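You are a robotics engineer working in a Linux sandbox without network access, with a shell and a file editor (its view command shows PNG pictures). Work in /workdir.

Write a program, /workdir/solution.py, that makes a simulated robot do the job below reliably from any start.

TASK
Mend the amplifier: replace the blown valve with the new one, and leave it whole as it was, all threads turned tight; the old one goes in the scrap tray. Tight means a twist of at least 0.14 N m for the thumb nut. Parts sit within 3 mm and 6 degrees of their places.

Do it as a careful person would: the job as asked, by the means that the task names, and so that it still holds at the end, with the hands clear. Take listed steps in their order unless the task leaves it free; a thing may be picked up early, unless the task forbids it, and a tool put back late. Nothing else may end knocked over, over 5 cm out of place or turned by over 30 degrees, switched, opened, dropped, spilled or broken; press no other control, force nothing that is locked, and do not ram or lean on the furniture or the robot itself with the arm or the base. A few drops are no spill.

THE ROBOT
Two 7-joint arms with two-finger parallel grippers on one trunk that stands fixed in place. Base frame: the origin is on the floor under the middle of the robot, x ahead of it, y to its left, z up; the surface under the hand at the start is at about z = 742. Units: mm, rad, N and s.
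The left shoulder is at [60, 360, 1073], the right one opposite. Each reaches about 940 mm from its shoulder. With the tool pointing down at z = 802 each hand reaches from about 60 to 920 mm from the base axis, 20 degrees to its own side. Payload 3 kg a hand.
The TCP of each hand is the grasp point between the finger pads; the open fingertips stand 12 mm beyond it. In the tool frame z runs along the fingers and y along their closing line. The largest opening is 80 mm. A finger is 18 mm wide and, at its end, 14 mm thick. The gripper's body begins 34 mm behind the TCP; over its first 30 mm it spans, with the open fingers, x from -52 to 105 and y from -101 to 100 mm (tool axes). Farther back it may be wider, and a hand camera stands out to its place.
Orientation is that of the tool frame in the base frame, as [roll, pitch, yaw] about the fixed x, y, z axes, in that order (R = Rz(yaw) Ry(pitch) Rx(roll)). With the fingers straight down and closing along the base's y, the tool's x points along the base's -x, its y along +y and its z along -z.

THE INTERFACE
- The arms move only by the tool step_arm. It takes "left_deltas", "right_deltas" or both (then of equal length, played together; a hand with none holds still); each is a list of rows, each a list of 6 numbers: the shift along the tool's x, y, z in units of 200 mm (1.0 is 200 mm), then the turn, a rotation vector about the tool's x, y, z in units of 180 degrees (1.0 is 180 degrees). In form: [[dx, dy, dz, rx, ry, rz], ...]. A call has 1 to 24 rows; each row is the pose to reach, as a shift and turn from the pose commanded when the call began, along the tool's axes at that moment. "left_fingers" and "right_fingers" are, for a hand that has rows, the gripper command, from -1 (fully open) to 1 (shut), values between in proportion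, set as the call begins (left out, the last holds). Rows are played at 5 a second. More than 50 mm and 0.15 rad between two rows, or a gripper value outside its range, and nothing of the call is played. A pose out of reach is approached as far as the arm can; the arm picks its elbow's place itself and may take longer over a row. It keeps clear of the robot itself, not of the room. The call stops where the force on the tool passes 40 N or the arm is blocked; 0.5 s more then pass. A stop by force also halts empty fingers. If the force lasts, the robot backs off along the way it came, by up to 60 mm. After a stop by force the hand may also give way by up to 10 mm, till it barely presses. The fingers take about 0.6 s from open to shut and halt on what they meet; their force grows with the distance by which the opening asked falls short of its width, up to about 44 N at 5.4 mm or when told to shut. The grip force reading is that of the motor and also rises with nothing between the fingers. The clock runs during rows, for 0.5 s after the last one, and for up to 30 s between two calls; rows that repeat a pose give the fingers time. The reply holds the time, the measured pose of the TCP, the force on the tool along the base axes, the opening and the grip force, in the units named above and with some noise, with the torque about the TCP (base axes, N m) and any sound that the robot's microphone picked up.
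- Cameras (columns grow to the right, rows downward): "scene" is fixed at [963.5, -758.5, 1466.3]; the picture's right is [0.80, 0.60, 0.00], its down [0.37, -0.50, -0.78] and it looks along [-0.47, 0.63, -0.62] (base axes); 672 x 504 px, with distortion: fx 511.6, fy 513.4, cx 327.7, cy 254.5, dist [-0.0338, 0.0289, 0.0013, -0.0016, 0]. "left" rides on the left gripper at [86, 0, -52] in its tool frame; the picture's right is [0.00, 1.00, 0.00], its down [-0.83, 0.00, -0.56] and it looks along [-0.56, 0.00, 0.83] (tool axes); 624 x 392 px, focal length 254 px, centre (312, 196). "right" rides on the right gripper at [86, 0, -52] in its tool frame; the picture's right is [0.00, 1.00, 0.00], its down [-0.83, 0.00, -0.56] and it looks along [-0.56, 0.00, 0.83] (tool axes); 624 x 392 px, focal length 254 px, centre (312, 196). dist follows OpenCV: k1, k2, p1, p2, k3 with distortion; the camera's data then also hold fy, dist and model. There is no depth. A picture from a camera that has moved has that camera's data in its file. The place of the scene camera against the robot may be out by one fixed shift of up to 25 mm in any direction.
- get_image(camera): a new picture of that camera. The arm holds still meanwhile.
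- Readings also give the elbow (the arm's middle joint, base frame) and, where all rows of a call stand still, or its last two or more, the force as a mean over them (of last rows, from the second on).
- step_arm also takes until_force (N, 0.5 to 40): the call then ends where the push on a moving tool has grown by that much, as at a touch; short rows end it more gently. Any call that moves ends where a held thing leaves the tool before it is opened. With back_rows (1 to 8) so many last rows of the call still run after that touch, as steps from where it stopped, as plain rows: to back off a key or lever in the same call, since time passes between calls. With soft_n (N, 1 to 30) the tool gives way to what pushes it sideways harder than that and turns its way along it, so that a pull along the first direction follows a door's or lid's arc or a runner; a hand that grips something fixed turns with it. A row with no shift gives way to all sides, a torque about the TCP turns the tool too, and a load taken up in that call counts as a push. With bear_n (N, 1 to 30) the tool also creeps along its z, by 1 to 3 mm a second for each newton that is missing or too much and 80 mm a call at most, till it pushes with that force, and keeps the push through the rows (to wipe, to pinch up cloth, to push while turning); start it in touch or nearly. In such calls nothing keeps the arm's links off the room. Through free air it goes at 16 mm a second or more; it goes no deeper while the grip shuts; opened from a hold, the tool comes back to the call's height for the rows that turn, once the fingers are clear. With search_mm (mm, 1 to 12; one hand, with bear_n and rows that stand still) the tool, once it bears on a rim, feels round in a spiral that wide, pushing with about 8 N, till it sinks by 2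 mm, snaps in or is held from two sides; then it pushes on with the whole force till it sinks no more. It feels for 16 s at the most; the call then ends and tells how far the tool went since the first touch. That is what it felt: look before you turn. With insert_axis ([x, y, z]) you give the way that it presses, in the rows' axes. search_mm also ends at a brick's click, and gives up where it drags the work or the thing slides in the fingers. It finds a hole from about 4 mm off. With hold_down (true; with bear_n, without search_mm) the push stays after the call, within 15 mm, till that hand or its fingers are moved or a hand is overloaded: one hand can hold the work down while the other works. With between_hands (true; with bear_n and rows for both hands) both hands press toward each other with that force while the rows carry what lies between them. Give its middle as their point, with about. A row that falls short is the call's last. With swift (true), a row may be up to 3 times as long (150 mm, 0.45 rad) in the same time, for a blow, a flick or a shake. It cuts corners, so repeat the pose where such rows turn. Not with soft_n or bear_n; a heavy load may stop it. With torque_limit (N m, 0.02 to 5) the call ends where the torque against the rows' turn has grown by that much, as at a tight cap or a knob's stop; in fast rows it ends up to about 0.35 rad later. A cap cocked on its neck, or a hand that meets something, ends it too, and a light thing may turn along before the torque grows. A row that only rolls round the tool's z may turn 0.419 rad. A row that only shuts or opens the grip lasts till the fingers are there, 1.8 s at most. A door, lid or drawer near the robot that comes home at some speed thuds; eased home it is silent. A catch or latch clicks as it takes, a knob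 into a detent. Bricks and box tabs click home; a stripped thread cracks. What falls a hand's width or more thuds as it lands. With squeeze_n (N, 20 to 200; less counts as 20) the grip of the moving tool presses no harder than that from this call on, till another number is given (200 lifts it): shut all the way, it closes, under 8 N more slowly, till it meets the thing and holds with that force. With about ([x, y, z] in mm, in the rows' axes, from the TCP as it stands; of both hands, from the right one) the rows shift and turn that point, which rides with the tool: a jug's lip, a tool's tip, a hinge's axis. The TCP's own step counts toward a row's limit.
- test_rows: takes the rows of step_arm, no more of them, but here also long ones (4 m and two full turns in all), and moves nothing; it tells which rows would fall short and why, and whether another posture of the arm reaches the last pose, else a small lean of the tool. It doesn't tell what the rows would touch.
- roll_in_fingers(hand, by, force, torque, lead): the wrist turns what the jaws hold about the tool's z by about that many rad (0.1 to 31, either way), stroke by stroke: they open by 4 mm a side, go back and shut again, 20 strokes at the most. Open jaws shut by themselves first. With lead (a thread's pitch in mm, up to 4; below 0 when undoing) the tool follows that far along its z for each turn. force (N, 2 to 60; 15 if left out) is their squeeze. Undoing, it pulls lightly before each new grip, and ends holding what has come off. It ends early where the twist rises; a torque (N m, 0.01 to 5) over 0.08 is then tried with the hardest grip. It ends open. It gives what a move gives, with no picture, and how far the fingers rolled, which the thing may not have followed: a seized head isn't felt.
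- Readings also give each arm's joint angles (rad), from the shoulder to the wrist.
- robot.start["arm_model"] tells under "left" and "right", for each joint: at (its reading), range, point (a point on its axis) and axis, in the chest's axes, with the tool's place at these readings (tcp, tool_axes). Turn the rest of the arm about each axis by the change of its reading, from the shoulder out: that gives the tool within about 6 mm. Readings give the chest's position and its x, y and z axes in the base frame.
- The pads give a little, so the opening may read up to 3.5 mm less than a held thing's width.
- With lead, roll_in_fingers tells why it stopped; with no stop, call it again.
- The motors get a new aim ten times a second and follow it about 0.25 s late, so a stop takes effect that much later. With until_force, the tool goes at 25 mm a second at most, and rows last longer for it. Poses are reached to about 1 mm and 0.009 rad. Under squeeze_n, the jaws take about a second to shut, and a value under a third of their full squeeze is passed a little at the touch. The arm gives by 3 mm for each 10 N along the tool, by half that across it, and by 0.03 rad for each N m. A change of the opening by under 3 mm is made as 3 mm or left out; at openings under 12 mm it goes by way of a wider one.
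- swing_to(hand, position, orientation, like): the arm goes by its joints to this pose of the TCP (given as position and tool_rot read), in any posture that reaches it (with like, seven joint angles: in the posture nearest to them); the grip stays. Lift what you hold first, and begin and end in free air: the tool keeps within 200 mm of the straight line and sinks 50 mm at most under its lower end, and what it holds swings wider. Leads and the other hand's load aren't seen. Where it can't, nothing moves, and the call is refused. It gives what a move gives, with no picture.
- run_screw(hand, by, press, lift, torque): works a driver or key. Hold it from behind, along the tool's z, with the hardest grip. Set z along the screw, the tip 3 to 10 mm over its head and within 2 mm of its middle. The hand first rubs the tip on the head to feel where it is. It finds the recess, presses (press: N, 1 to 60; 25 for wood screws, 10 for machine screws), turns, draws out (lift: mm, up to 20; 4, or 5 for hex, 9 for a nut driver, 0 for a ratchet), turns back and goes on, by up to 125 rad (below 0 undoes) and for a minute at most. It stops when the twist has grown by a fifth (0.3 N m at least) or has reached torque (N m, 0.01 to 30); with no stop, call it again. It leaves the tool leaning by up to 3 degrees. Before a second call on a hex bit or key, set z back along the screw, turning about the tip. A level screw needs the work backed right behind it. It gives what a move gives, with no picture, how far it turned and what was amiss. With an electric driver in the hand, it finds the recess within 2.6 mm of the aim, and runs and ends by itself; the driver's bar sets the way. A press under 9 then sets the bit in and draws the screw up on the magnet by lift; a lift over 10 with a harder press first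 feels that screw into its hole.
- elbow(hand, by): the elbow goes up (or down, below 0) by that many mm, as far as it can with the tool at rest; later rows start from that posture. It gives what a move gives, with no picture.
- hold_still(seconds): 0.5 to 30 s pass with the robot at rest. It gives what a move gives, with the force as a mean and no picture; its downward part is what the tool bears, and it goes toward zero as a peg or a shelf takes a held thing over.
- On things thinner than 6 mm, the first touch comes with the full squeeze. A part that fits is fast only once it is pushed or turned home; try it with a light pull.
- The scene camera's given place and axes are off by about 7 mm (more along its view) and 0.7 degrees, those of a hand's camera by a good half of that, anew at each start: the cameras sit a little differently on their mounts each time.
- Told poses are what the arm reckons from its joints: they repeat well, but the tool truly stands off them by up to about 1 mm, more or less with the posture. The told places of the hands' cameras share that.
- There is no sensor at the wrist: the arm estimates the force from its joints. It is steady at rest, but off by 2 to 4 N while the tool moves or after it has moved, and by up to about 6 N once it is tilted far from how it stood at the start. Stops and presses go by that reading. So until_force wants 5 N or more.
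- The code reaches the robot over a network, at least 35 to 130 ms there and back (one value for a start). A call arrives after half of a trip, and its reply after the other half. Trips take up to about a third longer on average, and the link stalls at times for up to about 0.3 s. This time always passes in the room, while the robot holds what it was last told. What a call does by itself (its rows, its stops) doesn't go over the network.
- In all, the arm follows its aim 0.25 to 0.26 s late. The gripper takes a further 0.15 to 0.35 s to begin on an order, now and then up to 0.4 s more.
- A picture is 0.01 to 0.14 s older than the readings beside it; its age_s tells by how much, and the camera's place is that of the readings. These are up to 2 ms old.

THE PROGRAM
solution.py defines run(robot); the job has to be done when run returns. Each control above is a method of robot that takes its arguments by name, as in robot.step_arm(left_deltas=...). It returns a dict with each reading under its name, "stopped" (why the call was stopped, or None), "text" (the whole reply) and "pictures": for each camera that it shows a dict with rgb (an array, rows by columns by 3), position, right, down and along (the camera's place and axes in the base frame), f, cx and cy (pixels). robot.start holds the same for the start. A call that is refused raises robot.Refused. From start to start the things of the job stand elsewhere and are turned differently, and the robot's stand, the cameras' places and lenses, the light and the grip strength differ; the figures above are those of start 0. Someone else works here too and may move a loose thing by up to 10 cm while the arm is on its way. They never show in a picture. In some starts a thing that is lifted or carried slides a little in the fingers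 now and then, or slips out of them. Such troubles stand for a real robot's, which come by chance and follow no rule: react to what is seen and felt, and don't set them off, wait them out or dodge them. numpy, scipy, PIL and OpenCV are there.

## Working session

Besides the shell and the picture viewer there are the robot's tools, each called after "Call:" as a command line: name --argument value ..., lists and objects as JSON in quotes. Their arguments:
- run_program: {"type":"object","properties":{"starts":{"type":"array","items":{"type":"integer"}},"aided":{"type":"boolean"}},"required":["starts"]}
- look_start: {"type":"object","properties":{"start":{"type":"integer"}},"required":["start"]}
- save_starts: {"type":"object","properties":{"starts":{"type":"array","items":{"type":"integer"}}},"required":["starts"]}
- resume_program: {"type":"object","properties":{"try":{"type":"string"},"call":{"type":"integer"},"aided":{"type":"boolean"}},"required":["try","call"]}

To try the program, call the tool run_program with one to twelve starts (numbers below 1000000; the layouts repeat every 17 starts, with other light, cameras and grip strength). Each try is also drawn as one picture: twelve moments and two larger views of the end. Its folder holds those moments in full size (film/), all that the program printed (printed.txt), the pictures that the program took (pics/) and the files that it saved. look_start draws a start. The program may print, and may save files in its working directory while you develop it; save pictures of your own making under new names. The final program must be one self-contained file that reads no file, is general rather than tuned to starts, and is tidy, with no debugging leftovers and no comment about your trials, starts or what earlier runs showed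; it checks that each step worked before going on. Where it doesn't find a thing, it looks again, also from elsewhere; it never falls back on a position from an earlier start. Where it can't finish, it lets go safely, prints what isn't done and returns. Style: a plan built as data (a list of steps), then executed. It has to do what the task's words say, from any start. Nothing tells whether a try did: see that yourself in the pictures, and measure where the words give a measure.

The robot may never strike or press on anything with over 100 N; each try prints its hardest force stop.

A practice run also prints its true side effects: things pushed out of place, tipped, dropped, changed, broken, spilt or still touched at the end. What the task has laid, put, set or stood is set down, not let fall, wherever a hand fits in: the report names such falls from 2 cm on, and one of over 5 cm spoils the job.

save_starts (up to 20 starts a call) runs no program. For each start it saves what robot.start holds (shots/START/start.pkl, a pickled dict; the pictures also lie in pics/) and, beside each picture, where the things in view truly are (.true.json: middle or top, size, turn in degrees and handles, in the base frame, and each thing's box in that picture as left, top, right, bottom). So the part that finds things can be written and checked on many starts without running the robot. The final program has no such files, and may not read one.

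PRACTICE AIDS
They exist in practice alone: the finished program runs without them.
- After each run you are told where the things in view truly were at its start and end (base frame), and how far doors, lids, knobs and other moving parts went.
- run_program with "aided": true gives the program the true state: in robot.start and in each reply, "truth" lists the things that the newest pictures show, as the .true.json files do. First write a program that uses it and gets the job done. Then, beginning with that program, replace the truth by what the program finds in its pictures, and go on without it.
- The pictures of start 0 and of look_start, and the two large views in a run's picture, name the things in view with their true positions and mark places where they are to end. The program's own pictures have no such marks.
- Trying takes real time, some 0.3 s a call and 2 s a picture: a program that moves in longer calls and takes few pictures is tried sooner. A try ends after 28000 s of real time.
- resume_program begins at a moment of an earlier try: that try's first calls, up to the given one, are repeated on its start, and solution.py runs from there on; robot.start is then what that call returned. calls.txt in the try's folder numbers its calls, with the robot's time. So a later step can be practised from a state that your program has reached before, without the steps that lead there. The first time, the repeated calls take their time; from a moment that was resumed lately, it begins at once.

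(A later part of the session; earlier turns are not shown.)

```bash
cd /workdir && cat src/d_job.py
```

```text
# ---------------------------------------------------------------------------------------------------- grips

GENTLE, FIRM, HARDEST = 25, 30, 200
NUT_WIDTH, CAGE_WIDTH = 22.0, 46.0
NUT_GRIP, CAGE_GRIP = 4.5, 11.0  # how far under their tops these parts are held
PITCH, THREAD = 1.0, 6.0
STROKES = np.radians([(0, 75), (8, 60), (12, 50), (16, 45), (20, 40), (24, 35)])  # lean, half of the stroke

Grip = namedtuple("Grip", "along width crosswise")  # a hold on a valve
BY_TOP, BY_BASE = Grip(72.0, 29.0, False), Grip(19.5, 32.0, False)
ACROSS_BASE, ACROSS_GLASS = Grip(24.0, 32.0, True), Grip(62.0, 29.0, True)


def nut_pose(top, yaw, lean):
    """The pose that has the grooves of the pads on the axis of the nut with this top."""
    axes = down(yaw, lean)
    return top - Z * NUT_GRIP - 7 * axes[:, 2], axes


def hand_outline(point, axes):
    """Points on the lowest faces of the gripper's body and camera."""
    body = [[x, y, -36] for x in (-40, 0, 40) for y in np.linspace(-105, 105, 7)]
    camera = [[x, y, -36] for x in (70, 110) for y in (-28, 0, 28)]
    return point + np.array(body + camera) @ axes.T


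def finger_outline(point, axes, opening):
    """Points on the outer half of the open fingertips."""
    tips = [[x, side * (opening / 2 + y), 6] for x in (-9, 0, 9) for y in (7, 15) for side in (1, -1)]
    return point + np.array(tips) @ axes.T


class Thread:
    """The strokes that turn the nut on one post. The hand leans where the post is too far away to stand over it."""

    def __init__(self, arm, top):
        self.arm, self.top, self.yaw = arm, top, arm.azimuth(top)
        for self.lean, self.half in STROKES:
            if all(arm.reaches(*nut_pose(level(top, NUT_TOP + 20), self.yaw + angle, self.lean))
                   for angle in (-self.half, self.half)):
                return
        raise Trouble("a thumb nut is out of reach")

    def pose(self, angle, above=0.0):
        return nut_pose(self.top + Z * above, self.yaw + angle, self.lean)

    def sweep(self, way, rise=0.0):
        """Swing the hand from one end of the stroke to the other; way is 1 for anticlockwise."""
        shares = np.linspace(0, 1, math.ceil(2 * self.half / (0.14 if self.lean else 0.33)) + 1)
        self.arm.play([self.pose(way * self.half * (2 * t - 1), rise * t) for t in shares])
        self.top = self.top + Z * rise

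    def grip(self, force):
        if not self.arm.grip(NUT_WIDTH, force):
            raise Trouble("the fingers missed the thumb nut")
        self.centre()

    def centre(self):
        """Follow the nut where it pulls the hand aside, so that the strokes do not shove the amplifier."""
        pulled, across = self.arm.measured()[0] - self.arm.point, self.arm.axes[:, 1]
        self.top = self.top + 0.4 * across * (pulled @ across)

    def stroke(self, way):
        """One stroke with the nut in the fingers, following the pitch. Gives its angle."""
        top = np.clip(self.top[2] + way * PITCH * self.half / math.pi, NUT_TOP, NUT_TOP + 2 * THREAD)
        self.sweep(way, top - self.top[2])
        self.centre()
        return 2 * self.half

    def release(self):
        """Let go of the nut. Gives the clockwise twist that it bore."""
        before = self.arm.reading("wrist_torque")[2]
        self.arm.open(34)
        return before - self.arm.reading("wrist_torque")[2]

    def is_free(self):
        """Pull lightly: a nut that is off its thread comes along."""
        arm, before = self.arm, self.arm.measured()[0][2]
        arm.play([(arm.point + Z * 3.5, arm.axes)] * 2)
        free = arm.measured()[0][2] - before > 1.7
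        if not free:
            arm.shift(-Z * 3.5)
        return free


# ---------------------------------------------------------------------------------------------------- the job

NEAR, FAR = 0, 1


class Job:
    """What is known of the bench and of the work so far. Any step can be taken again after a trouble."""

    def __init__(self, robot):
        self.left, self.right = Arm(robot, "left"), Arm(robot, "right")
        self.arm = self.other = None  # the arm that works at the amplifier, and the other one
        self.bench = self.amp = self.landmarks = self.posts = None
        self.tray = self.valve = self.cage = None  # where the loose things were last seen
        self.nuts, self.parked = {}, set()
        self.turns = {NEAR: 0.0, FAR: 0.0}  # how far each nut is from tight
        self.cage_home = self.cage_grip = None  # where the hand took the cage: on the amplifier, and from its seen top
        self.grip = None  # how a valve is held

    # -- looking

    def survey(self):
        views = []
        for arm, spots in ((self.right, [(400, -400), (400, -600)]), (self.left, [(450, 100), (640, 130)])):
            for x, y in spots:
                arm.move(np.array([x, y, 1100.0]), down(0.0), 45.0)
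                view = arm.look()
                arm.gain = arm.gain * view.balance()
                views.append(View(view.data, arm.fix, arm.gain))
        self.bench = Bench(views)
        self.tray = self.tray_in(views[:2])
        self.valve = self.valve_in(views[:2])
        self.amp = find_amp(views[-1]) or self.search_amp(self.left)
        ends = [self.amp(X * side * POST) for side in (1, -1)]
        self.arm, self.other = sorted((self.left, self.right),
                                      key=lambda arm: max(norm((end - arm.shoulder) * FLAT) for end in ends))
        self.posts = sorted((X * POST, -X * POST), key=lambda post: norm(self.amp(post) - self.arm.shoulder))
        self.other.withdraw()

    def views_round(self, arm, place):
        """Pictures from above a place, and then from round about it."""
        for offset in ([-30, 0, CLEAR], [-60, 180, 1060], [-60, -180, 1060], [-200, 0, 1060]):
            point = np.clip(place.point * FLAT + offset, [300, -800, 0], [LEAFLETS, 800, 2000])
            arm.travel(arm.drawn_in(point, down(0.0)), down(0.0))
            yield arm.look()

    def search_amp(self, arm):
        for view in self.views_round(arm, Place([700, 100 * arm.side, 0])):
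            amp = find_amp(view)
            if amp:
                return amp
        raise Trouble("I cannot find the amplifier")

    def on_mat(self, points):
        return self.bench.mat.depth(points) > -10

    def tray_in(self, views):
        return search(views, "red", BOARD + 12, 40, fit_tray, 0.6, lambda points: self.bench.mat.depth(points) > -100)

    def valve_in(self, views):
        def allowed(points):
            return self.on_mat(points) & (self.tray is None or norm((points - self.tray.point) * FLAT) > 45)

        return search(views, "dark", BOARD + 13, 20, fit_valve, 0.6, allowed)

    def look_at_amp(self):
        """A picture from above the socket with the camera at the front."""
        axes = down(self.amp.yaw + math.pi / 2)
        self.arm.travel(self.arm.drawn_in(self.amp(Z * CLEAR), axes), axes)
        return self.arm.look()

    def measure_amp(self):
        arm = self.arm
        arm.open(80)
        first = self.look_at_amp()
        self.amp = find_amp(first) or self.search_amp(arm)
        sightings = []
        for aside in (0.0, -0.7, 0.7):
            axes = down(self.amp.yaw + math.pi / 2 + aside)
            arm.move(arm.drawn_in(self.amp(Z * 940) + axes[:, 0] * 35, axes), axes)
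            view = arm.look()
            sightings.append((view.data, amp_sightings(view, self.amp)))
        if sum(len(pairs) for _, pairs in sightings) < 22:
            raise Trouble("I cannot make out the cage")
        self.amp, fix, misfit = fit_amp(sightings, self.amp, arm.pads)
        if misfit > 1.5:
            raise Trouble("the pictures of the amplifier do not agree")
        arm.fix = fix
        last = self.look_at_amp()
        self.landmarks = Landmarks(last, self.amp)
        before = self.landmarks.follow(View(first.data, fix, arm.gain), self.amp)
        if before is None or norm(before.point - self.amp.point) > 2.5:
            raise Trouble("the amplifier moved while I measured it")

    def track_amp(self):
        """Find out where the amplifier stands now: it creeps while it is worked on, and somebody may move it."""
        for _ in range(4):
            view = self.look_at_amp()
            amp = self.landmarks.follow(view, self.amp)
            near = amp is not None and norm(amp.point - self.amp.point) < 4
            self.amp = amp or find_amp(view) or self.search_amp(self.arm)
            if near:
                return view
        raise Trouble("I have lost sight of the amplifier")

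    # -- room to put things down

    def has_room(self, point, axes, more):
        """Whether the hand in this pose, and the further points, keep clear of all that stands on the bench."""
        outline = hand_outline(point, axes)
        off_amp = (np.abs(self.amp.local(np.r_[outline, more])[:, :2] - CHASSIS_MIDDLE) - CHASSIS_HALF).max(1)
        return (self.bench.before_leaflets(outline) and off_amp.min() > 25
                and self.bench.empty(np.r_[outline[outline[:, 2] < TALLEST], more]).all())

    def free_yaw(self, arm, spot, pose):
        """A turn of the hand over spot for which pose(spot, yaw) has room, or None."""
        yaws = arm.azimuth(spot) + np.radians([0, -30, 30, -60, 60, -90, 90])
        return next((yaw for yaw in yaws if arm.roll_room(spot, yaw) > 0.3 and self.has_room(*pose(spot, yaw))), None)

    def parking(self, arm, near, radius, pose, keep_off):
        """A bare spot of this radius, with the hand's turn there. keep_off lists (place, least distance, better one)."""
        points = self.bench.points[::3, ::3]
        even, bare = (room[::3, ::3] for room in self.bench.room())
        cost = (norm((points - near.point) * FLAT) + 8 * np.maximum(radius + 15 - even, 0)
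                + 4 * np.maximum(radius + 40 - bare, 0))
        usable = (even >= radius) & (bare >= radius + 12) & (norm((points - arm.shoulder) * FLAT) < 770)
        usable &= (points[..., 0] > 300) & (points[..., 0] < LEAFLETS - 30)
        for place, least, better in keep_off:
            if place is not None:
                apart = norm((points - place.point) * FLAT)
                usable &= apart > least
                cost += 3 * np.maximum(better - apart, 0)
        for spot in points[usable][np.argsort(cost[usable])]:
            spot = level(spot, self.bench.height(spot))
            yaw = self.free_yaw(arm, spot, pose)
            if yaw is not None:
                return Place(spot, yaw)
        raise Trouble("I see no bare spot to put a part down")

    def set_down(self, arm, point, axes, opening):
        arm.travel(point + Z * 32, axes)
        if arm.lower(point[2]) > 9:
            raise Trouble("a part met something before it was down")
        arm.open(opening)
        arm.rise(point[2] + 60)

    # -- the thumb nuts

    def thread(self, index):
        """The thread on a post, with the nut at the height that its turns so far give it."""
        return Thread(self.arm, self.amp(self.posts[index] + Z * (NUT_TOP + min(self.turns[index] * PITCH / math.tau, THREAD))))

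    def reach_nut(self, index, way):
        """Bring the open fingers round the nut on its post, ready for a stroke."""
        arm = self.arm
        arm.open(34)
        self.track_amp()
        thread = self.thread(index)
        arm.travel(*thread.pose(-way * thread.half, 25))
        arm.settle(arm.point)
        if arm.feel(-Z * 25, 8):
            raise Trouble("the fingers met something beside the thumb nut")
        return thread

    def unscrew_nut(self, index):
        thread = self.reach_nut(index, 1)
        while self.turns[index] < 12 * math.tau:
            thread.grip(HARDEST if self.turns[index] < math.pi else GENTLE)
            self.turns[index] += thread.stroke(1)
            if self.turns[index] > 4 * math.tau and thread.is_free():
                self.arm.held, self.nuts[index] = NUT_WIDTH, Place(thread.top, thread.yaw)
                return
            thread.release()
            thread.sweep(-1)
        raise Trouble("the thumb nut does not come off")

    def nut_on_bench(self, index):
        """The pose and the fingers' outline for the nut of this post, given a spot on the bench and a yaw."""
        lean = self.thread(index).lean

        def pose(spot, yaw):
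            point, axes = nut_pose(spot + Z * NUT_HEIGHT, yaw, lean)
            return point, axes, finger_outline(point, axes, 40)

        return pose

    def park_nut(self, index):
        arm, pose = self.arm, self.nut_on_bench(index)
        if not arm.held:
            self.fetch_nut(index)
        arm.rise(max(arm.point[2], NUT_TOP + 50))
        keep_off = [(self.tray, 110, 150), (self.valve, 100, 150)] + [(self.nuts[i], 60, 70) for i in self.parked]
        spot = self.parking(arm, self.amp, 17, pose, keep_off)
        self.set_down(arm, *pose(spot.point, spot.yaw)[:2], 40)
        self.nuts[index] = Place(spot.point + Z * NUT_HEIGHT, spot.yaw)
        self.parked.add(index)

    def find_nut(self, index):
        """Look for a nut that is not where it was left: on its post, and then on the bench round about."""
        post = self.amp(self.posts[index] + Z * (NUT_TOP + THREAD))
        seen, score = fit_nut(self.track_amp(), post)
        if score > 0.7 and norm(seen.point - post) < 6:
            return Place(post, self.arm.azimuth(post))

        def allowed(points):
            others = [norm((points - self.nuts[i].point) * FLAT) > 20 for i in self.parked - {index}]
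            off_amp = (np.abs(self.amp.local(points)[..., :2] - CHASSIS_MIDDLE) - CHASSIS_HALF).max(-1) > 5
            return np.all(others + [off_amp], 0)

        nut = search(self.views_round(self.arm, self.nuts[index]), "brass", MAT + NUT_HEIGHT, 11, fit_nut, 0.8, allowed)
        if nut is None:
            raise Trouble("I cannot find the thumb nut")
        spot = level(nut.point, self.bench.height(nut.point))
        yaw = self.free_yaw(self.arm, spot, self.nut_on_bench(index))
        return Place(spot + Z * NUT_HEIGHT, self.arm.azimuth(spot) if yaw is None else yaw)

    def fetch_nut(self, index):
        arm, lean = self.arm, self.thread(index).lean
        arm.open(40)
        if index not in self.parked:
            self.nuts[index] = self.find_nut(index)
        self.parked.discard(index)
        nut = self.nuts[index]
        arm.travel(*nut_pose(nut.point + Z * 45, nut.yaw, lean))
        seen, score = fit_nut(arm.look(), nut.point)
        if score < 0.7:
            raise Trouble("the thumb nut is not where it was")
        point, _ = nut_pose(seen.point, nut.yaw, lean)
        arm.settle(point + Z * 20)
        if arm.feel(-Z * 20, 8):
            raise Trouble("the fingers met something beside the thumb nut")
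        arm.take(NUT_WIDTH, GENTLE)
        arm.rise(point[2] + 40)

    def start_nut(self, index):
        """Set the nut on its post and turn it till a light pull no longer lifts it."""
        arm = self.arm
        if not arm.held:
            self.fetch_nut(index)
< truncated lines 324-365 >
...yaw)) / 2) if score > 0.65 else None

    def take_cage(self, top):
        arm, point = self.arm, top.point - Z * CAGE_GRIP
        arm.open(66)
        arm.travel(point + Z * 30, down(top.yaw))
        arm.settle(arm.point)
        if arm.feel(-Z * 30, 8):
            raise Trouble("the fingers met the cage")
        arm.take(CAGE_WIDTH, FIRM)
        return Place(arm.measured()[0] + Z * CAGE_GRIP, top.yaw)

    def park_cage(self):
        arm = self.arm
        if not arm.held:
            self.track_amp()
            yaw = max((self.amp.yaw, self.amp.yaw + math.pi), key=lambda yaw: arm.roll_room(self.amp.point, yaw))
            taken = self.take_cage(Place(self.amp(Z * CAGE_TOP), yaw))
            self.cage_home = Place(level(self.amp.local(taken.point), CAGE_TOP), yaw - self.amp.yaw)
            arm.rise(arm.point[2] + 15, 4.0)
        arm.rise(CLEAR)

        def pose(spot, yaw):
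            strap = [spot + Z * (CAGE_HEIGHT - 22) + heading(yaw) * x for x in (-85, -60, 60, 85)]
            return spot + Z * (CAGE_HEIGHT - CAGE_GRIP), down(yaw), np.array(strap)

        keep_off = [(self.tray, 220, 330), (self.valve, 220, 330)] + [(nut, 55, 70) for nut in self.nuts.values()]
        spot = self.parking(arm, self.amp, 28, pose, keep_off)
        self.set_down(arm, *pose(spot.point, spot.yaw)[:2], 70)
        self.cage = Place(spot.point + Z * CAGE_HEIGHT, spot.yaw)

    def fetch_cage(self):
        arm = self.arm
        arm.open(70)
        top = self.look_at_cage()
        if top is None:
            raise Trouble("I cannot find the cage")
        self.cage = top
        self.take_cage(top)
        arm.rise(CLEAR)

    def refit_cage(self):
        arm = self.arm
        if not arm.held:
            self.fetch_cage()
        self.track_amp()
        point, yaw = self.amp(self.cage_home.point) - Z * CAGE_GRIP, self.amp.yaw + self.cage_home.yaw
        arm.travel(arm.drawn_in(level(point, CLEAR), down(yaw)), down(yaw))
        arm.settle(arm.drawn_in(point + Z * 90, arm.axes, 1.0), pace=10.0)
        for up in (60, 18):
            if arm.feel(arm.drawn_in(point + Z * up, arm.axes, 1.0) - arm.point, 8):
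                raise Trouble("the cage caught on the valve")
        for along, across, turned in CAGE_TRIES:
            arm.settle(Place(point, yaw)([along, across, 16]), down(yaw + turned), 8.0)
            arm.lower(point[2])
            view = arm.look()
            dots, score = find_dots(view, Place(arm.measured()[0] + Z * CAGE_GRIP, arm.yaw()), 16)
            if score > 0.6 and view.height_over(dots.point, arm.measured()[0]) < CAGE_TOP + 4:
                arm.open(66)
                arm.rise(point[2] + 40)
                return
            arm.shift(Z * 6)
        raise Trouble("the cage's strap does not go over the posts")

    # -- handing a valve over

    def holder(self):
        return next((arm for arm in (self.left, self.right) if arm.held), None)

    def meeting_pose(self, arm, grip, roll=0.0, back=0.0):
        """The pose in which arm holds the valve at the meeting place, its top towards the amplifier's arm."""
        point = MEETING + Y * self.arm.side * (grip.along - VALVE_LENGTH / 2)
        if grip.crosswise:
            return point + Z * (2 + back), down(math.pi / 2)
        return point + Y * arm.side * back, np.array([-X, -Z * arm.side, -Y * arm.side]).T @ turn(Z * roll)

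    def come_to_meeting(self, arm, grip, roll=0.0, back=0.0):
        """Bring arm, turned for this grip, to a stand back mm short of the meeting place."""
        point, axes = self.meeting_pose(arm, grip, roll, back)
        aside = level(MEETING + Y * arm.side * 220, max(point[2], 1060))
        if arm.points_down() and not (grip.crosswise and norm((arm.point - point) * FLAT) < 10):
            arm.travel(aside, axes if grip.crosswise else down(0.0))
            arm.move(aside, self.meeting_pose(arm, grip)[1])
        elif grip.crosswise and not arm.points_down():
            arm.move(aside, self.meeting_pose(arm, BY_TOP)[1])
            arm.move(aside, down(0.0))
            arm.move(aside, axes)
        if grip.crosswise:
            arm.move(level(point, aside[2]))
        arm.settle(point, axes, 40.0)

    def hand_over(self, taker, grip, giver_roll=0.0, taker_roll=0.0):
        giver = self.holder()
        self.come_to_meeting(giver, self.grip, giver_roll)
        taker.open(54)
        self.come_to_meeting(taker, grip, taker_roll, 70.0)
        giver.rest()
        if taker.feel(70 * taker.axes[:, 2], 8):
            raise Trouble("the fingers met the valve on their way round it")
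        taker.take(grip.width, FIRM)
        giver.open(50)
        self.grip = grip
        giver.shift(-70 * giver.axes[:, 2], 20.0)

    def holds(self):
        """The holds that a valve goes through between lying on the bench and standing in the socket."""
        if self.arm is self.left:
            return [(self.right, ACROSS_BASE), (self.left, BY_TOP)]
        return [(self.right, ACROSS_GLASS), (self.left, BY_BASE), (self.right, BY_TOP)]

    def pass_along(self, holds):
        """Hand the valve on from its present hold to the last one of these."""
        now = self.holder(), self.grip
        for arm, grip in holds[holds.index(now) + 1:] if now in holds else [(self.arm, BY_TOP)] + holds[1:]:
            self.hand_over(arm, grip)

    # -- the valves

    def pull_valve(self):
        arm = self.arm
        arm.open(44)
        self.track_amp()
        point = self.amp(Z * (SEATED + BY_TOP.along))
        arm.settle(point + Z * 45)
        if arm.feel(-Z * 45, 8):
            raise Trouble("the fingers met the blown valve")
        arm.take(BY_TOP.width, FIRM)
        self.grip = BY_TOP
        arm.rise(point[2] + 30, 3.0)
        arm.rise(CLEAR)

    def lying_pose(self, middle, yaw):
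        """The right hand's pose that has the middle of the valve, held crosswise, at this point."""
        return middle + heading(yaw) * self.arm.side * (self.grip.along - VALVE_LENGTH / 2) + Z * 2, down(yaw)

    def scrap_valve(self):
        arm = self.right
        if not self.holder():
            self.pull_valve()
        self.pass_along(self.holds()[::-1])
        self.left.move(*self.meeting_pose(self.left, BY_TOP, back=220.0))
        self.tray = self.tray_in(self.views_round(arm, self.tray or self.bench.mat))
        if self.tray is None:
            raise Trouble("I cannot find the scrap tray")
        floor = self.bench.height(grid(self.tray.point, 30, 30, self.tray.yaw)).max() + 3
        middle = level(self.tray.point, floor + BASE_RADIUS)
        yaw = max((self.tray.yaw, self.tray.yaw + math.pi), key=lambda yaw: min(arm.roll_room(middle, yaw), 0.5)
                  + self.bench.before_leaflets(hand_outline(*self.lying_pose(middle, yaw))))
        arm.travel(middle + Z * 160, down(yaw))
        tray, score = fit_tray(arm.look(), middle - Z * 7)
        if score < 0.6:
            raise Trouble("the scrap tray is not where it was")
        self.tray, middle = tray, level(tray.point, middle[2])
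        self.set_down(arm, *self.lying_pose(middle, yaw + wrap(2 * (tray.yaw - yaw)) / 2), 42)

    def pick_pose(self, grip):
        """The right hand's pose across the lying valve, rolled about it where a leaflet would be in the way."""
        tip, axis = self.bench.valve_axis(self.valve)
        ahead = axis * self.arm.side
        yaw = self.right.nearest_yaw(tip, bearing(ahead))
        for roll in np.radians([0, 6, -6, 12, -12, 18, -18]):
            axes = down(yaw, math.asin(ahead[2])) @ turn(X * roll)
            point = tip + axis * grip.along - 2 * axes[:, 2]
            if self.bench.before_leaflets(hand_outline(point, axes)):
                return point, axes
        raise Trouble("the valve lies too close to a leaflet")

    def pick_valve(self, grips):
        """Find the new valve and take it with the first of these grips that the fingers have room for."""
        arm = self.right
        arm.open(46)
        valve = self.valve_in(self.views_round(arm, self.valve or self.bench.mat))
        if valve is None:
            raise Trouble("I cannot find the new valve")
        self.valve = valve
        (tip, axis), (_, axes) = self.bench.valve_axis(valve), self.pick_pose(grips[0])
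        middle = tip + axis * VALVE_LENGTH / 2
        arm.travel(middle - 15 * axes[:, 0] + Z * 110, axes)
        view = arm.look()
        valve, score = fit_valve(view, middle)
        if score < 0.55:
            raise Trouble("the new valve is not where it was")
        self.valve = valve
        for grip in sorted(grips, key=lambda grip: self.bench.hinders(view, finger_outline(*self.pick_pose(grip), 46))):
            point, axes = self.pick_pose(grip)
            arm.settle(point - 40 * axes[:, 2], axes)
            arm.feel(40 * axes[:, 2], 7)
            if norm(arm.measured()[0] - point) < 5:
                arm.take(grip.width, FIRM)
                self.grip = grip
                arm.rise(point[2] + 60)
                return
            arm.move(point - 40 * axes[:, 2], pace=15.0)
        raise Trouble("the fingers have no room beside the new valve")

    def lay_valve(self):
        """Lay the valve from the right hand on a bare spot."""
        def pose(spot, yaw):
            point, axes = self.lying_pose(spot + Z * BASE_RADIUS, yaw)
            return point, axes, finger_outline(point, axes, 46)

        keep_off = [(self.tray, 110, 150), (self.cage, 220, 260)] + [(nut, 90, 100) for nut in self.nuts.values()]
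        spot = self.parking(self.right, self.bench.mat, 45, pose, keep_off)
        self.set_down(self.right, *pose(spot.point, spot.yaw)[:2], 46)
        self.valve = spot

    def fetch_valve(self):
        """Take up the new valve. Where the wanted end has no room beside it, first move it by its other end."""
        wanted = self.holds()[0][1]
        if not self.holder():
            self.pick_valve([wanted, ACROSS_GLASS if wanted is ACROSS_BASE else ACROSS_BASE])
        if self.grip.crosswise and self.grip is not wanted:
            self.lay_valve()
            self.pick_valve([wanted])

    def stripe_in(self, view):
        """The stripe of the valve in the amplifier's hand, with its roll from the camera's side; or None."""
        point, axes = self.arm.measured()
        stripe = Stripe(view, point + axes[:, 2] * self.grip.along, -axes[:, 2])
        stripe.roll = bearing(stripe.direction @ axes)
        return stripe if stripe.score > 0.45 else None

    def find_stripe(self):
        """Look for the stripe with the holding hand's camera, and else with the other's while the valve is rolled."""
        arm, other = self.arm, self.other
        stripe = self.stripe_in(arm.look())
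        if stripe:
            return stripe
        self.come_to_meeting(arm, BY_TOP)
        other.open(80)
        self.come_to_meeting(other, BY_BASE, back=70.0)
        other.shift(60 * other.axes[:, 2], 20.0)
        for roll in (2.1, -2.1, 1.05, -1.05, 0.0):
            arm.move(*self.meeting_pose(arm, BY_TOP, roll))
            arm.rest()
            stripe = self.stripe_in(other.look())
            if stripe:
                other.shift(-60 * other.axes[:, 2], 20.0)
                return stripe
        raise Trouble("I cannot find the stripe on the new valve")

    def key_valve(self):
        """Take the valve afresh, with the other hand's help, till its stripe faces the camera."""
        for _ in range(3):
            roll = self.find_stripe().roll
            if abs(roll) < 0.45:
                return
            self.hand_over(self.other, BY_BASE, giver_roll=-roll / 2)
            self.hand_over(self.arm, BY_TOP, taker_roll=roll / 2)
        raise Trouble("I cannot turn the new valve to its key")

    def plug_valve(self):
        arm = self.arm
        stripe = self.stripe_in(self.track_amp())
        if stripe is None:
            raise Trouble("I cannot find the stripe on the new valve")
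        axes = down(self.amp.yaw + math.pi / 2 + stripe.roll)
        point = self.amp(Z * (SEATED + self.grip.along)) - axes @ (stripe.offset @ arm.axes)
        inward = -heading(arm.azimuth(point))
        for x, y in SOCKET_TRIES:
            arm.settle(point + axes @ [x, y, 0] + Z * 24, axes)
            arm.feel(-Z * 30, 7)
            arm.feel(inward * 3 - Z * 30, 22)
            if arm.heard("snap"):
                arm.settle(level(point, arm.measured()[0][2]))
                arm.open(44)
                arm.rise(point[2] + 40)
                return
            arm.shift(Z * 12)
        raise Trouble("the new valve does not go into the socket")

    def fit_valve(self):
        arm = self.arm
        self.fetch_valve()
        self.pass_along(self.holds())
        self.key_valve()
        self.other.withdraw()
        if not arm.points_down():
            arm.move(*self.meeting_pose(arm, BY_TOP))
            arm.move(level(MEETING + Y * arm.side * 100, 1080), down(0.0))
        self.plug_valve()
        stripe = Stripe(arm.look(), self.amp(Z * SEATED), Z)
        stripe.roll = wrap(bearing(stripe.direction) - self.amp.yaw + math.pi / 2)

    # -- the end

    def back_off(self):
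        for arm in sorted((self.left, self.right), key=lambda arm: bool(arm.held)):
            arm.back_off()

    def clear_hands(self):
        for arm in (self.arm, self.other):
            arm.withdraw()


CAGE_TRIES = [(0, 0, 0), (2.5, 0, 0), (-2.5, 0, 0), (0, 0, 0.03), (0, 0, -0.03), (0, 2, 0), (0, -2, 0),
              (2.5, 0, 0.03), (2.5, 0, -0.03), (-2.5, 0, 0.03), (-2.5, 0, -0.03), (5, 0, 0), (-5, 0, 0)]
SOCKET_TRIES = [(0, 0), (2.5, 0), (-2.5, 0), (0, 2), (0, -2), (5, 0), (-5, 0)]

PLAN = [
    ("look over the bench", Job.survey),
    ("measure the amplifier", Job.measure_amp),
    ("unscrew the far thumb nut", Job.unscrew_nut, FAR),
    ("put the far thumb nut aside", Job.park_nut, FAR),
    ("unscrew the near thumb nut", Job.unscrew_nut, NEAR),
    ("put the near thumb nut aside", Job.park_nut, NEAR),
    ("put the cage aside", Job.park_cage),
    ("lay the blown valve in the scrap tray", Job.scrap_valve),
    ("fit the new valve", Job.fit_valve),
    ("put the cage back", Job.refit_cage),
    ("start the near thumb nut", Job.start_nut, NEAR),
    ("screw the near thumb nut tight", Job.tighten_nut, NEAR),
    ("start the far thumb nut", Job.start_nut, FAR),
    ("screw the far thumb nut tight", Job.tighten_nut, FAR),
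    ("take the hands clear", Job.clear_hands),
]
ATTEMPTS = 4


def run(robot):
    job = Job(robot)
    for done, (name, step, *arguments) in enumerate(PLAN):
        for _ in range(ATTEMPTS):
            try:
                step(job, *arguments)
                break
            except (Trouble, robot.Refused) as trouble:
                print(f"Trouble while I tried to {name}: {trouble}.")
                job.back_off()
        else:
            print("Stopped. Not done: " + "; ".join(item[0] for item in PLAN[done:]) + ".")
            return
    print("The amplifier is mended.")
```

```bash
cd /workdir && sed -n 318,372p src/d_job.py
```

```text
    def start_nut(self, index):
        """Set the nut on its post and turn it till a light pull no longer lifts it."""
        arm = self.arm
        if not arm.held:
            self.fetch_nut(index)
        self.track_amp()
        for offset in ([0, 0, 0], [0, 0, 0], [2, 0, 0], [-2, 0, 0], [0, 2, 0], [0, -2, 0]):
            thread = self.thread(index)
            thread.top = thread.top + offset
            arm.travel(*thread.pose(thread.half, 20))
            arm.settle(thread.pose(thread.half, 8)[0], pace=7.0)
            above = arm.lower(thread.pose(0.0)[0][2])
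            if above < -5:
                arm.rise(arm.point[2] + 25)
                continue
            thread.top = thread.top + Z * (above - 1.2)
            turned = thread.stroke(-1)
            if not thread.is_free():
                self.turns[index] = THREAD / PITCH * math.tau - turned
                thread.release()
                arm.rise(arm.point[2] + 25)
                return
            arm.rise(arm.point[2] + 15)
        raise Trouble("the thumb nut does not take the thread")

    def tighten_nut(self, index):
        """Run the nut down, and go on with the hardest grip till it bears the twist at which the fingers slip."""
        thread, twists = self.reach_nut(index, -1), []
        while len(twists) < 4 or np.median(twists[-3:]) < 0.09:
            if len(twists) > 12:
                raise Trouble("the thumb nut does not get tight")
            home = self.turns[index] < 2 * thread.half
            thread.grip(HARDEST if home else GENTLE)
            self.turns[index] = max(self.turns[index] - thread.stroke(-1), 0.0)
            twist = thread.release()
            if home:
                twists.append(twist)
            thread.sweep(1)
        self.arm.rise(self.arm.point[2] + 25)

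    # -- the cage

    def look_at_cage(self):
        """The top of the cage as it shows from just above the place where it was left; None if it is not there."""
        self.arm.travel(self.arm.drawn_in(self.cage.point + Z * 50, down(self.cage.yaw)), down(self.cage.yaw))
        seen, score = fit_cage(self.arm.look(), self.cage.point)
        return Place(seen.point, self.cage.yaw + wrap(2 * (seen.yaw - self.cage.yaw)) / 2) if score > 0.65 else None

    def take_cage(self, top):
        arm, point = self.arm, top.point - Z * CAGE_GRIP
        arm.open(66)
        arm.travel(point + Z * 30, down(top.yaw))
        arm.settle(arm.point)
        if arm.feel(-Z * 30, 8):
```

```bash
cd /workdir && cat src/b_see.py
```

```text
# ---------------------------------------------------------------------------------------------------- pictures

class Camera:
    """A pinhole camera. fix is the shift and the turn, in its own axes, from its told place to its true one."""

    def __init__(self, data, fix):
        u, _, vt = np.linalg.svd(np.array([data["right"], data["down"], data["along"]], float).T)
        self.data = data
        self.axes = u @ vt @ turn(fix[3:])
        self.point = np.asarray(data["position"], float) + u @ vt @ fix[:3]
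        self.focal, self.centre = data["f"], np.array([data["cx"], data["cy"]]) - 0.5

    def pixel(self, points):
        seen = (np.asarray(points, float) - self.point) @ self.axes
        return seen[..., :2] / np.maximum(seen[..., 2:], 1e-3) * self.focal + self.centre

    def ray(self, pixel):
        return self.axes @ np.append((pixel - self.centre) / self.focal, 1.0)

    def slide(self, point, z):
        """The point at height z that shows in the same place of the picture."""
        return self.point + (point - self.point) * (z - self.point[2]) / (point[2] - self.point[2])

    def height_over(self, point, foot):
        """The height at which the line of sight through point comes nearest to the vertical through foot."""
        sight = point - self.point
        return self.point[2] + sight[2] * ((foot - self.point) @ (sight * FLAT)) / norm(sight * FLAT) ** 2

    def sample(self, image, points):
        pixel = np.clip(self.pixel(points), -9, 9999).astype(np.float32)
        return cv2.remap(image, pixel[..., 0], pixel[..., 1], cv2.INTER_LINEAR)


class View(Camera):
    """A picture, with maps (0 to 1) of the materials that it shows. gain takes out the camera's colour cast."""

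    def __init__(self, data, fix, gain=1.0):
        super().__init__(data, fix)
        self.rgb = (data["rgb"] * gain).astype(np.float32)
        self.light = self.rgb.mean(2)
        r, g, b = cv2.split(np.log(cv2.GaussianBlur(self.rgb, (0, 0), 0.8) + 4))
        warm, yellow = r - g, g - b
        self.open = np.ones_like(self.light)
        self.open[int(self.centre[1] + 0.21 * self.focal):] = 0  # the rows that the hand's own fingers stand in
        self.green = self.open * ramp(warm, -0.15, -0.3) * ramp(yellow, 0.1, 0.2)
        self.red = self.open * ramp(warm - yellow, 0.3, 0.5)
        self.plywood = self.open * ramp(yellow - warm, 0.02, 0.1) * ramp(warm, 0.04, 0.12) * ramp(yellow, 0.22, 0.32)
        self.table = self.open * ramp(np.hypot(warm - 0.35, (yellow - 0.32) * 0.8), 0.2, 0.14)
        self.brass = ramp(yellow - warm, 0.33, 0.55) * ramp(warm, 0.0, 0.15)
        self.grey = ramp(np.hypot(warm - 0.03, yellow - 0.07), 0.4, 0.14)
        self.dark = self.open * self.grey * ramp(self.light / np.median(self.light), 1.5, 0.95)

    def balance(self):
        """The gain that gives the green mat its usual colour."""
        mat = self.rgb[self.green > 0.9]
        if len(mat) < 3000:
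            return 1.0
        r, g, b = np.median(mat, 0) + 4
        return np.clip([math.exp(-0.48) * g / r, 1.0, math.exp(-0.37) * g / b], 0.85, 1.18)


def read(image, pixels):
    return map_coordinates(image, [pixels[..., 1], pixels[..., 0]], order=1, mode="nearest")


def best_fit(patch, pattern, mask=None):
    """Where in patch the pattern fits best (cells from the middle), and the correlation there."""
    score = cv2.matchTemplate(patch, pattern, cv2.TM_CCOEFF_NORMED, mask=mask)
    score = np.where(np.abs(score) <= 1.01, score, 0)
    i, j = np.unravel_index(score.argmax(), score.shape)
    if not (0 < i < score.shape[0] - 1 and 0 < j < score.shape[1] - 1):
        return np.zeros(3), 0.0
    di, dj = ((a - c) / (2 * (a - 2 * b + c) - 1e-9) for a, b, c in (score[i - 1:i + 2, j], score[i, j - 1:j + 2]))
    return np.array([i + di - score.shape[0] // 2, j + dj - score.shape[1] // 2, 0.0]), float(score[i, j])


def find_mark(view, place, mark, reach, cell=0.25, image=None):
    """Look round place for a mark (radius, drawing) on a level face. Gives its place and the correlation."""
    radius, drawing = mark
    x, y, _ = np.moveaxis(grid(0, radius, cell), -1, 0)
    blur = 0.7 * norm(place.point - view.point) / view.focal / cell
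    pattern = cv2.GaussianBlur(drawing(x, y).astype(np.float32), (0, 0), blur)
    patch = view.sample(view.light if image is None else image,
                        grid(place.point, round(radius / cell) * cell + reach, cell, place.yaw))
    shift, score = best_fit(patch, pattern, (np.hypot(x, y) <= radius).astype(np.float32))
    return Place(place(shift * cell), place.yaw), score


def find_solid(view, image, point, yaws, solid, reach, cell):
    """Look round point for the outline of a solid (half sizes, density) in a material map, at each of these turns."""
    half, density = solid
    best = Place(point), 0.0
    for yaw in yaws:
        place = Place(point, yaw)
        slant = place.local(view.point)
        slant = slant / slant[2]
        size = np.round((half[:2] + np.abs(slant[:2]) * half[2] + 6) / cell) * cell
        flat = grid(0, size, cell)
        layers = [density(*np.moveaxis(flat + slant * z, -1, 0)) for z in np.linspace(-half[2], half[2], 9)]
        pattern = cv2.GaussianBlur(np.max(layers, 0).astype(np.float32), (0, 0), 1.0)
        shift, score = best_fit(view.sample(image, grid(point, size + reach, cell, yaw)), pattern)
        if score > best[1]:
            best = Place(place(shift * cell), yaw), score
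    return best


DOTS = np.array([0 * X] + [13.0 * heading(math.pi / 8 + k * math.pi / 4) for k in range(8)])
ONE_DOT = 4.5, lambda x, y: np.hypot(x, y) > 2.25
ALL_DOTS = 19.0, lambda x, y: sum(np.hypot(x - a, y - b) < 2.25 for a, b, _ in DOTS) == 0
NUT_HOLE = 8.0, lambda x, y: np.hypot(x, y) > 3.0
TRIANGLE = 11.0, lambda x, y: (y > -3.67) & (np.abs(x) < (7.33 - y) / 2)


def valve_density(x, y, z):
    along, out = x + VALVE_LENGTH / 2, np.hypot(y, z)
    dome = np.hypot(np.maximum(along - (VALVE_LENGTH - GLASS_RADIUS), 0), out) < GLASS_RADIUS
    return np.max([0.6 * ((along > 2) & (along <= BASE_FROM) & (out < 9)),
                   1.0 * ((along > BASE_FROM) & (along <= BASE_TO) & (out < BASE_RADIUS)),
                   0.3 * ((along > BASE_TO) & dome),
                   0.9 * ((along > 39) & (along < 70) & (out < 8)),
                   0.8 * ((along > 73) & dome)], 0)


VALVE = np.array([VALVE_LENGTH / 2, BASE_RADIUS, BASE_RADIUS]), valve_density
TRAY = TRAY_SIZE / 2, lambda x, y, z: np.hypot(np.maximum(np.abs(x) - 50, 0), np.maximum(np.abs(y) - 32.5, 0)) < 10
NUT = np.array([11.0, 11.0, 4.5]), lambda x, y, z: (np.hypot(x, y) < 11) * 1.0


def peaks(image, radius, count):
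    """The cells of the strongest blobs of about this radius."""
    image = cv2.GaussianBlur(image, (0, 0), radius / 1.5)
    for _ in range(count):
        cell = np.unravel_index(image.argmax(), image.shape)
        if image[cell] < 0.15:
            return
        yield cell
        cv2.circle(image, (int(cell[1]), int(cell[0])), int(2 * radius), 0, -1)


def pad_edges():
    """Points on the outline of the two open finger pads in the tool frame, with each edge's direction and outer side."""
    near, far, root, tip, back = 7.1, -12.7, -3.4, 11.1, 51.0
    edges = (([near, 44, tip], [near, back - 1.5, tip], Z), ([near, back, tip - 3], [near, back, root + 3], Y),
             ([near - 3, back, root], [far + 3, back, root], Y), ([far, back - 1.5, root], [far, 44, root], -X))
    rows = []
    for side in (1, -1):
        for edge in edges:
            a, b, outward = np.array(edge) * [1, side, 1]
            rows += [(a + (b - a) * t, unit(b - a), outward) for t in np.linspace(0, 1, 6)]
    return np.moveaxis(np.array(rows), 1, 0)


class PadFit:
    """What a picture of the open fingers tells about the place of the hand's camera."""

    def __init__(self, mount):
        self.mount = mount
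        self.points, along, outward = pad_edges()
        view = View(mount, np.zeros(6))
        middle = view.pixel(self.points)
        tangent = view.pixel(self.points + along) - middle
        across = tangent[:, ::-1] * [1, -1] / norm(tangent)[:, None]
        self.across = across * np.sign(((view.pixel(self.points + outward) - middle) * across).sum(1))[:, None]
        shift, image = np.zeros(3), np.log(view.light + 8)
        for span, step, gap in ((16, 1.0, 2.5), (1, 0.25, 1.5)):
            line = np.arange(-span, span + step / 2, step)
            shifts = shift + np.stack(np.meshgrid(line, line, line), -1).reshape(-1, 3)
            pixels, side = view.pixel(self.points[::2] - (shifts @ view.axes.T)[:, None]), self.across[::2] * gap
            score = np.clip(read(image, pixels + side) - read(image, pixels - side), -0.3, 0.6).mean(1)
            shift = shifts[score.argmax()]
        self.score, self.fix = score.max(), np.r_[shift, 0, 0, 0]
        pixels, steps = view.pixel(self.points - view.axes @ shift), np.arange(-3.5, 3.6, 0.25)
        profile = read(view.light, pixels[:, None] + steps[:, None] * self.across[:, None])
        rise = np.maximum(np.diff(profile), 0) ** 2
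        self.pixels = pixels + self.across * (rise @ (steps[1:] - 0.125) / (rise.sum(1) + 1e-9))[:, None]
        self.clear = profile[:, -1] > profile[:, 0] * 1.3
        self.fix = least_squares(self.misfit, self.fix, loss="soft_l1", x_scale="jac").x

    def misfit(self, fix):
        off = ((Camera(self.mount, fix).pixel(self.points) - self.pixels) * self.across).sum(1)
        return np.r_[off * self.clear / 1.2, fix / [4, 4, 4, 0.006, 0.006, 0.006]]


def find_amp(view):
    """The amplifier's rough place, from its brass posts, grey deck, dark transformers and key mark; or None."""
    cell, margin, centre, half = 3.0, 70, np.array([760.0, view.point[1], 0.0]), np.array([240.0, 450.0])

    def layer(image, z):
        return view.sample(image, grid(level(centre, z), half + margin * cell, cell))

    posts = np.mean([layer(view.brass, z) for z in (820, 835, 850, 865)], 0)
    posts -= cv2.blur(posts, (13, 13))
    clues = [(posts, 2.0, [(POST, 0), (-POST, 0)]),
             (layer(view.grey, CHASSIS), 1.0, [(x, -56) for x in (-50, -10, 30, 72)] + [(72, -20), (-30, -30)]),
             (layer(view.dark, 845), 0.5, [(-150, 25), (-150, -35)]),
             (layer(view.grey, CHASSIS), -0.5, [(105, -50), (105, 0), (105, 40)])]
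    found = []
    for yaw in np.radians(np.arange(-180, 1, 3)):
        total = 0
        for image, weight, spots in clues:
            for spot in spots:
                i, j = margin + np.round(turn(Z * yaw)[:2, :2] @ spot / cell).astype(int)
                total = total + weight / len(spots) * image[i:i - 2 * margin, j:j - 2 * margin]
        cells = np.unravel_index(total.argmax(), total.shape)
        found.append((total.max(), Place(centre + np.r_[np.array(cells) * cell - half, 0], yaw)))
    for score, amp in sorted(found, key=lambda item: -item[0])[:5]:
        mark, likeness = find_mark(view, Place(amp(KEY_MARK), amp.yaw), TRIANGLE, 20, 0.5)
        if score > 1.2 and likeness > 0.65:
            turned = [Place(Place(mark.point, amp.yaw + more)(-KEY_MARK), amp.yaw + more)
                      for more in np.radians(np.arange(-12, 12.1, 0.5))]
            shafts = np.array([[side * POST, 0, z] for side in (1, -1) for z in range(805, 880, 5)])
            brass = cv2.GaussianBlur(view.brass, (0, 0), 2)
            return max(turned, key=lambda place: read(brass, view.pixel(place(shafts))).mean())
    return None


def find_dots(view, place, reach):
    """The dots on the cage's top near place, allowing for a camera that is nearer or farther than told."""
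    tries = [find_mark(view, Place(view.slide(place.point, place.point[2] + up), place.yaw), ALL_DOTS, reach, 0.5)
             for up in (0, -4, 4)]
    return max(tries, key=lambda item: item[1])


def amp_sightings(view, amp):
    """Pairs of a point of the closed amplifier and its pixel."""
    top, score = find_dots(view, Place(amp(Z * CAGE_TOP), amp.yaw), 16)
    if score < 0.7:
        return []
    marks = [(dot + Z * CAGE_TOP, ONE_DOT, 2, 0.75, view.light) for dot in DOTS]
    marks += [(X * side * POST + Z * NUT_TOP, NUT_HOLE, 8, 0.9, view.rgb[..., 0].copy()) for side in (1, -1)]
    marks += [(KEY_MARK, TRIANGLE, 8, 0.8, view.light)]
    pairs = []
    for point, mark, reach, least, image in marks:
        place, score = find_mark(view, Place(top(point - Z * CAGE_TOP), amp.yaw), mark, reach, image=image)
        if score > least:
            pairs.append((point, view.pixel(place.point)))
    return pairs


def fit_amp(sightings, amp, pads):
    """Fit the amplifier's place and the camera's fix to [(picture, pairs)]. Also gives the misfit in pixels."""
    def misfit(x):
        place = Place([x[6], x[7], 0], x[8])
        off = [Camera(data, x[:6]).pixel(place([p for p, _ in pairs])) - [q for _, q in pairs]
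               for data, pairs in sightings if pairs]
        return np.r_[np.concatenate(off).ravel() / 0.4, pads.misfit(x[:6])]

    fit = least_squares(misfit, np.r_[pads.fix, amp.point[:2], amp.yaw], loss="soft_l1", x_scale="jac")
    count = 2 * sum(len(pairs) for _, pairs in sightings)
    return Place([*fit.x[6:8], 0], fit.x[8]), fit.x[:6], 0.4 * math.sqrt(np.mean(fit.fun[:count] ** 2))


def search(views, material, z, radius, fit, least, allowed):
    """Try fit at the strongest allowed blobs of a material at height z, view by view. Gives the best place, or None."""
    cell = 3.0
    for view in views:
        points = grid(level(view.point + view.axes[:, 2] * 250, z), 480, cell)
        seen = (view.sample(getattr(view, material), points) * allowed(points)).astype(np.float32)
        found = [fit(view, points[peak]) for peak in peaks(seen, radius / cell, 5)]
        found = [(place, score) for place, score in found if score > least and allowed(place.point)]
        if found:
            return max(found, key=lambda item: item[1])[0]
    return None


def fit_valve(view, point, reach=30):
    place, _ = find_solid(view, view.dark, point, np.radians(np.arange(0, 360, 12)), VALVE, reach, 2.0)
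    return find_solid(view, view.dark, place.point, place.yaw + np.radians(np.arange(-10, 11, 2)), VALVE, 6, 1.0)


def fit_tray(view, point):
    place, _ = find_solid(view, view.red, point, np.radians(np.arange(0, 180, 10)), TRAY, 30, 2.0)
    return find_solid(view, view.red, place.point, place.yaw + np.radians(np.arange(-8, 9, 2)), TRAY, 6, 1.0)


def fit_nut(view, point):
    outline, score = find_solid(view, view.brass, point - Z * 4.5, [0.0], NUT, 15, 1.0)
    if score < 0.5:
        return outline, 0.0
    return find_mark(view, Place(outline.point + Z * 4.5), NUT_HOLE, 5, image=view.rgb[..., 0].copy())


def fit_cage(view, point):
    """The cage's top near point, turned along its strap one way or the other."""
    tries = [find_mark(view, Place(point, yaw), ALL_DOTS, 30, 0.5) for yaw in np.radians(np.arange(0, 45, 5))]
    top, score = max(tries, key=lambda item: item[1])
    arm = np.array([[x, y, STRAP - CAGE_TOP] for x in (-54, -46, -38, 38, 46, 54) for y in (-5, 0, 5)])
    beside = np.array([[x, y, STRAP - CAGE_TOP] for x in (-66, -54, 54, 66) for y in (-14, 14)])
    grey = cv2.GaussianBlur(view.grey, (0, 0), 1.5)
    turned = [Place(top.point, top.yaw + k * math.pi / 4 + more)
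              for k in range(4) for more in np.radians(np.arange(-5, 5.1, 0.5))]
    return max(turned, key=lambda place: read(grey, view.pixel(place(arm))).mean()
               - read(grey, view.pixel(place(beside))).mean()), score


class Landmarks:
    """Patches of the amplifier's deck from one picture, by which later pictures tell how far it has moved."""

    SPOTS = np.array([KEY_MARK, [80, -62, CHASSIS], [12, -70, CHASSIS], [-28, -70, CHASSIS], [-70, -70, CHASSIS],
                      [-125, -55, CHASSIS], [-180, -62, CHASSIS]])
    HALF, CELL = 13, 0.5

    def __init__(self, view, amp):
        self.patches = [view.sample(view.light, grid(amp(spot), self.HALF, self.CELL, amp.yaw)) for spot in self.SPOTS]

    def follow(self, view, amp, reach=9):
        """The amplifier's place now, or None if it is not near amp."""
        pairs = []
        for spot, patch in zip(self.SPOTS, self.patches):
            area = view.sample(view.light, grid(amp(spot), self.HALF + reach, self.CELL, amp.yaw))
            shift, score = best_fit(area, patch)
            if score > 0.8:
                pairs.append((spot, amp(spot + shift * self.CELL)))
        if len(pairs) < 3:
            return None
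        spots, seen = np.moveaxis(np.array(pairs), 1, 0)
        fit = least_squares(lambda x: (Place([x[0], x[1], 0], x[2])(spots) - seen)[:, :2].ravel(),
                            np.r_[amp.point[:2], amp.yaw], loss="cauchy", f_scale=0.3, x_scale="jac")
        return Place([*fit.x[:2], 0], fit.x[2]) if np.median(np.abs(fit.fun)) < 0.5 else None


class Stripe:
    """The white stripe on the base of a valve whose spigot is near tip and whose top lies along axis."""

    def __init__(self, view, tip, axis):
        towards = view.point - tip - axis * ((view.point - tip) @ axis)
        front, across = unit(towards), np.cross(axis, unit(towards))
        image = np.log(cv2.GaussianBlur(view.light, (0, 0), 0.6) + 10)

        def skin(angle, along, aside, radius=BASE_RADIUS):
            out = np.cos(angle)[..., None] * front + np.sin(angle)[..., None] * across
            return read(image, view.pixel(tip + axis * along[..., None] + across * aside[..., None] + radius * out))

        edge = math.acos(BASE_RADIUS / norm(towards))
        asides = np.arange(-5, 5.01, 0.1)
        aside, along, angle = np.meshgrid(asides, np.arange(18.0, 30.1), [-edge, edge], indexing="ij")
        step = skin(angle, along, aside, BASE_RADIUS + 0.8) - skin(angle, along, aside, BASE_RADIUS - 0.8)
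        outline = np.median(step, 1).sum(1)
        self.aside, self.outline = asides[outline.argmax()], outline.max()

        angles, alongs = np.radians(np.arange(-88, 89.0)), np.arange(4, 44.1, 0.5)
        angle, along = np.meshgrid(angles, alongs, indexing="ij")
        flat = skin(angle, along, np.array(self.aside))
        ridge = flat[16:-16] - np.maximum(flat[:-32], flat[32:])
        ridge = cv2.blur(ridge, (1, 7))
        line = np.sort(np.lib.stride_tricks.sliding_window_view(ridge, 27, axis=1), axis=2)[..., :20].mean(2)
        i, j = np.unravel_index(line.argmax(), line.shape)
        self.score = float(line[i, j])
        near = slice(max(i - 8, 0), i + 9)
        weight = np.maximum(line[near, j] - self.score / 2, 1e-9)
        self.angle = float(angles[16:-16][near] @ weight / weight.sum())
        self.direction = math.cos(self.angle) * front + math.sin(self.angle) * across
        weight = np.maximum(line[i] - self.score * 0.7, 1e-9)
        self.along = float(alongs[13:-13] @ weight / weight.sum()) - (BASE_FROM + BASE_TO) / 2
        self.offset = across * self.aside


class Sheet(Place):
    """A level rectangle, fitted round the cells of a map."""

    def __init__(self, points):
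        middle, size, angle = cv2.minAreaRect(points[:, :2].astype(np.float32))
        super().__init__([*middle, 0], math.radians(angle))
        self.half = np.array(size) / 2

    def depth(self, points):
        """How far inside its edge the points lie."""
        return (self.half - np.abs(self.local(points)[..., :2])).min(-1)


class Bench:
    """The mat, the job board on it, and the room above the bench that pictures have shown to be empty."""

    CELL, MIDDLE, HALF = 3.0, np.array([540.0, -150.0, 0.0]), np.array([360.0, 840.0])

    def __init__(self, views):
        self.views = views
        self.points = grid(self.MIDDLE, self.HALF, self.CELL)
        green = self.blobs(self.seen("green", MAT), 150)
        if green.sum() < 3000:
            raise Trouble("I cannot see the mat")
        self.mat = Sheet(self.points[green])
        plywood = self.blobs(self.seen("plywood", BOARD) & (self.mat.depth(self.points) > 3), 1500)
        self.board = Sheet(self.points[plywood]) if plywood.any() else None

    def seen(self, material, z):
        return np.max([view.sample(getattr(view, material), level(self.points, z)) for view in self.views], 0) > 0.5

    @staticmethod
    def blobs(mask, least):
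        mask = cv2.morphologyEx(mask.astype(np.uint8), cv2.MORPH_OPEN, np.ones((5, 5), np.uint8))
        _, labels, stats, _ = cv2.connectedComponentsWithStats(mask, connectivity=4)
        return (mask > 0) & (stats[labels, cv2.CC_STAT_AREA] >= least)

    def height(self, points):
        on_board = self.board is not None and self.board.depth(points) > 0
        return np.where(on_board, BOARD, np.where(self.mat.depth(points) > 0, MAT, TABLE))

    def room(self):
        """For each cell: how far it is to the edge of its own bare surface, and to anything that is not bare surface."""
        height = self.height(self.points)
        bare = [self.seen(material, z) & (height == z)
                for material, z in (("table", TABLE), ("green", MAT), ("plywood", BOARD))]
        whole = cv2.morphologyEx(np.any(bare, 0).astype(np.uint8), cv2.MORPH_CLOSE, np.ones((5, 5), np.uint8))
        reach = [cv2.distanceTransform(np.pad(mask.astype(np.uint8), 1), cv2.DIST_L2, 5)[1:-1, 1:-1] * self.CELL
                 for mask in bare + [whole]]
        return np.max(reach[:3], 0), reach[3]

    def empty(self, points):
        """Whether bare surface shows behind each point, or it is higher than the low things on the mat."""
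        points = np.asarray(points, float)
        seen = [view.sample(np.max([view.green, view.plywood, view.table], 0), points.reshape(1, -1, 3))
                for view in self.views]
        bare = (np.max(seen, 0).reshape(points.shape[:-1]) > 0.5) & (points[..., 2] > self.height(points) + 5)
        return bare | ((self.mat.depth(points) > -10) & (points[..., 2] > BOARD + 2 * BASE_RADIUS + 3))

    def hinders(self, view, points):
        """Whether a fresh view shows anything but the mat or the board at these points."""
        bare = view.sample(np.maximum(view.green, view.plywood), points[None])[0] > 0.5
        return bool(np.sum(~bare | (self.mat.depth(points) < -8)) > 1)

    def before_leaflets(self, points):
        """Whether the points keep clear of the leaflets, which lean back from just behind the mat."""
        back = self.mat.point[0] + np.abs(turn(Z * self.mat.yaw)[0, :2]) @ self.mat.half
        return bool(np.all(points[:, 0] < back + 0.45 * (points[:, 2] - TABLE)))

    def valve_axis(self, place):
        """The spigot's tip and the direction to the top, for a valve that rests on the surfaces under place."""
        along = np.arange(BASE_FROM, VALVE_LENGTH - GLASS_RADIUS)
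        least = (self.height(place(np.outer(along - VALVE_LENGTH / 2, X)))
                 + np.where(along <= BASE_TO, BASE_RADIUS, GLASS_RADIUS))
        balance, slopes = 42.0, np.linspace(-0.3, 0.3, 61)
        rests = (least - slopes[:, None] * (along - balance)).max(1)
        axis = unit(heading(place.yaw) + Z * slopes[rests.argmin()])
        return level(place((balance - VALVE_LENGTH / 2) * X), rests.min()) - axis * balance, axis
```

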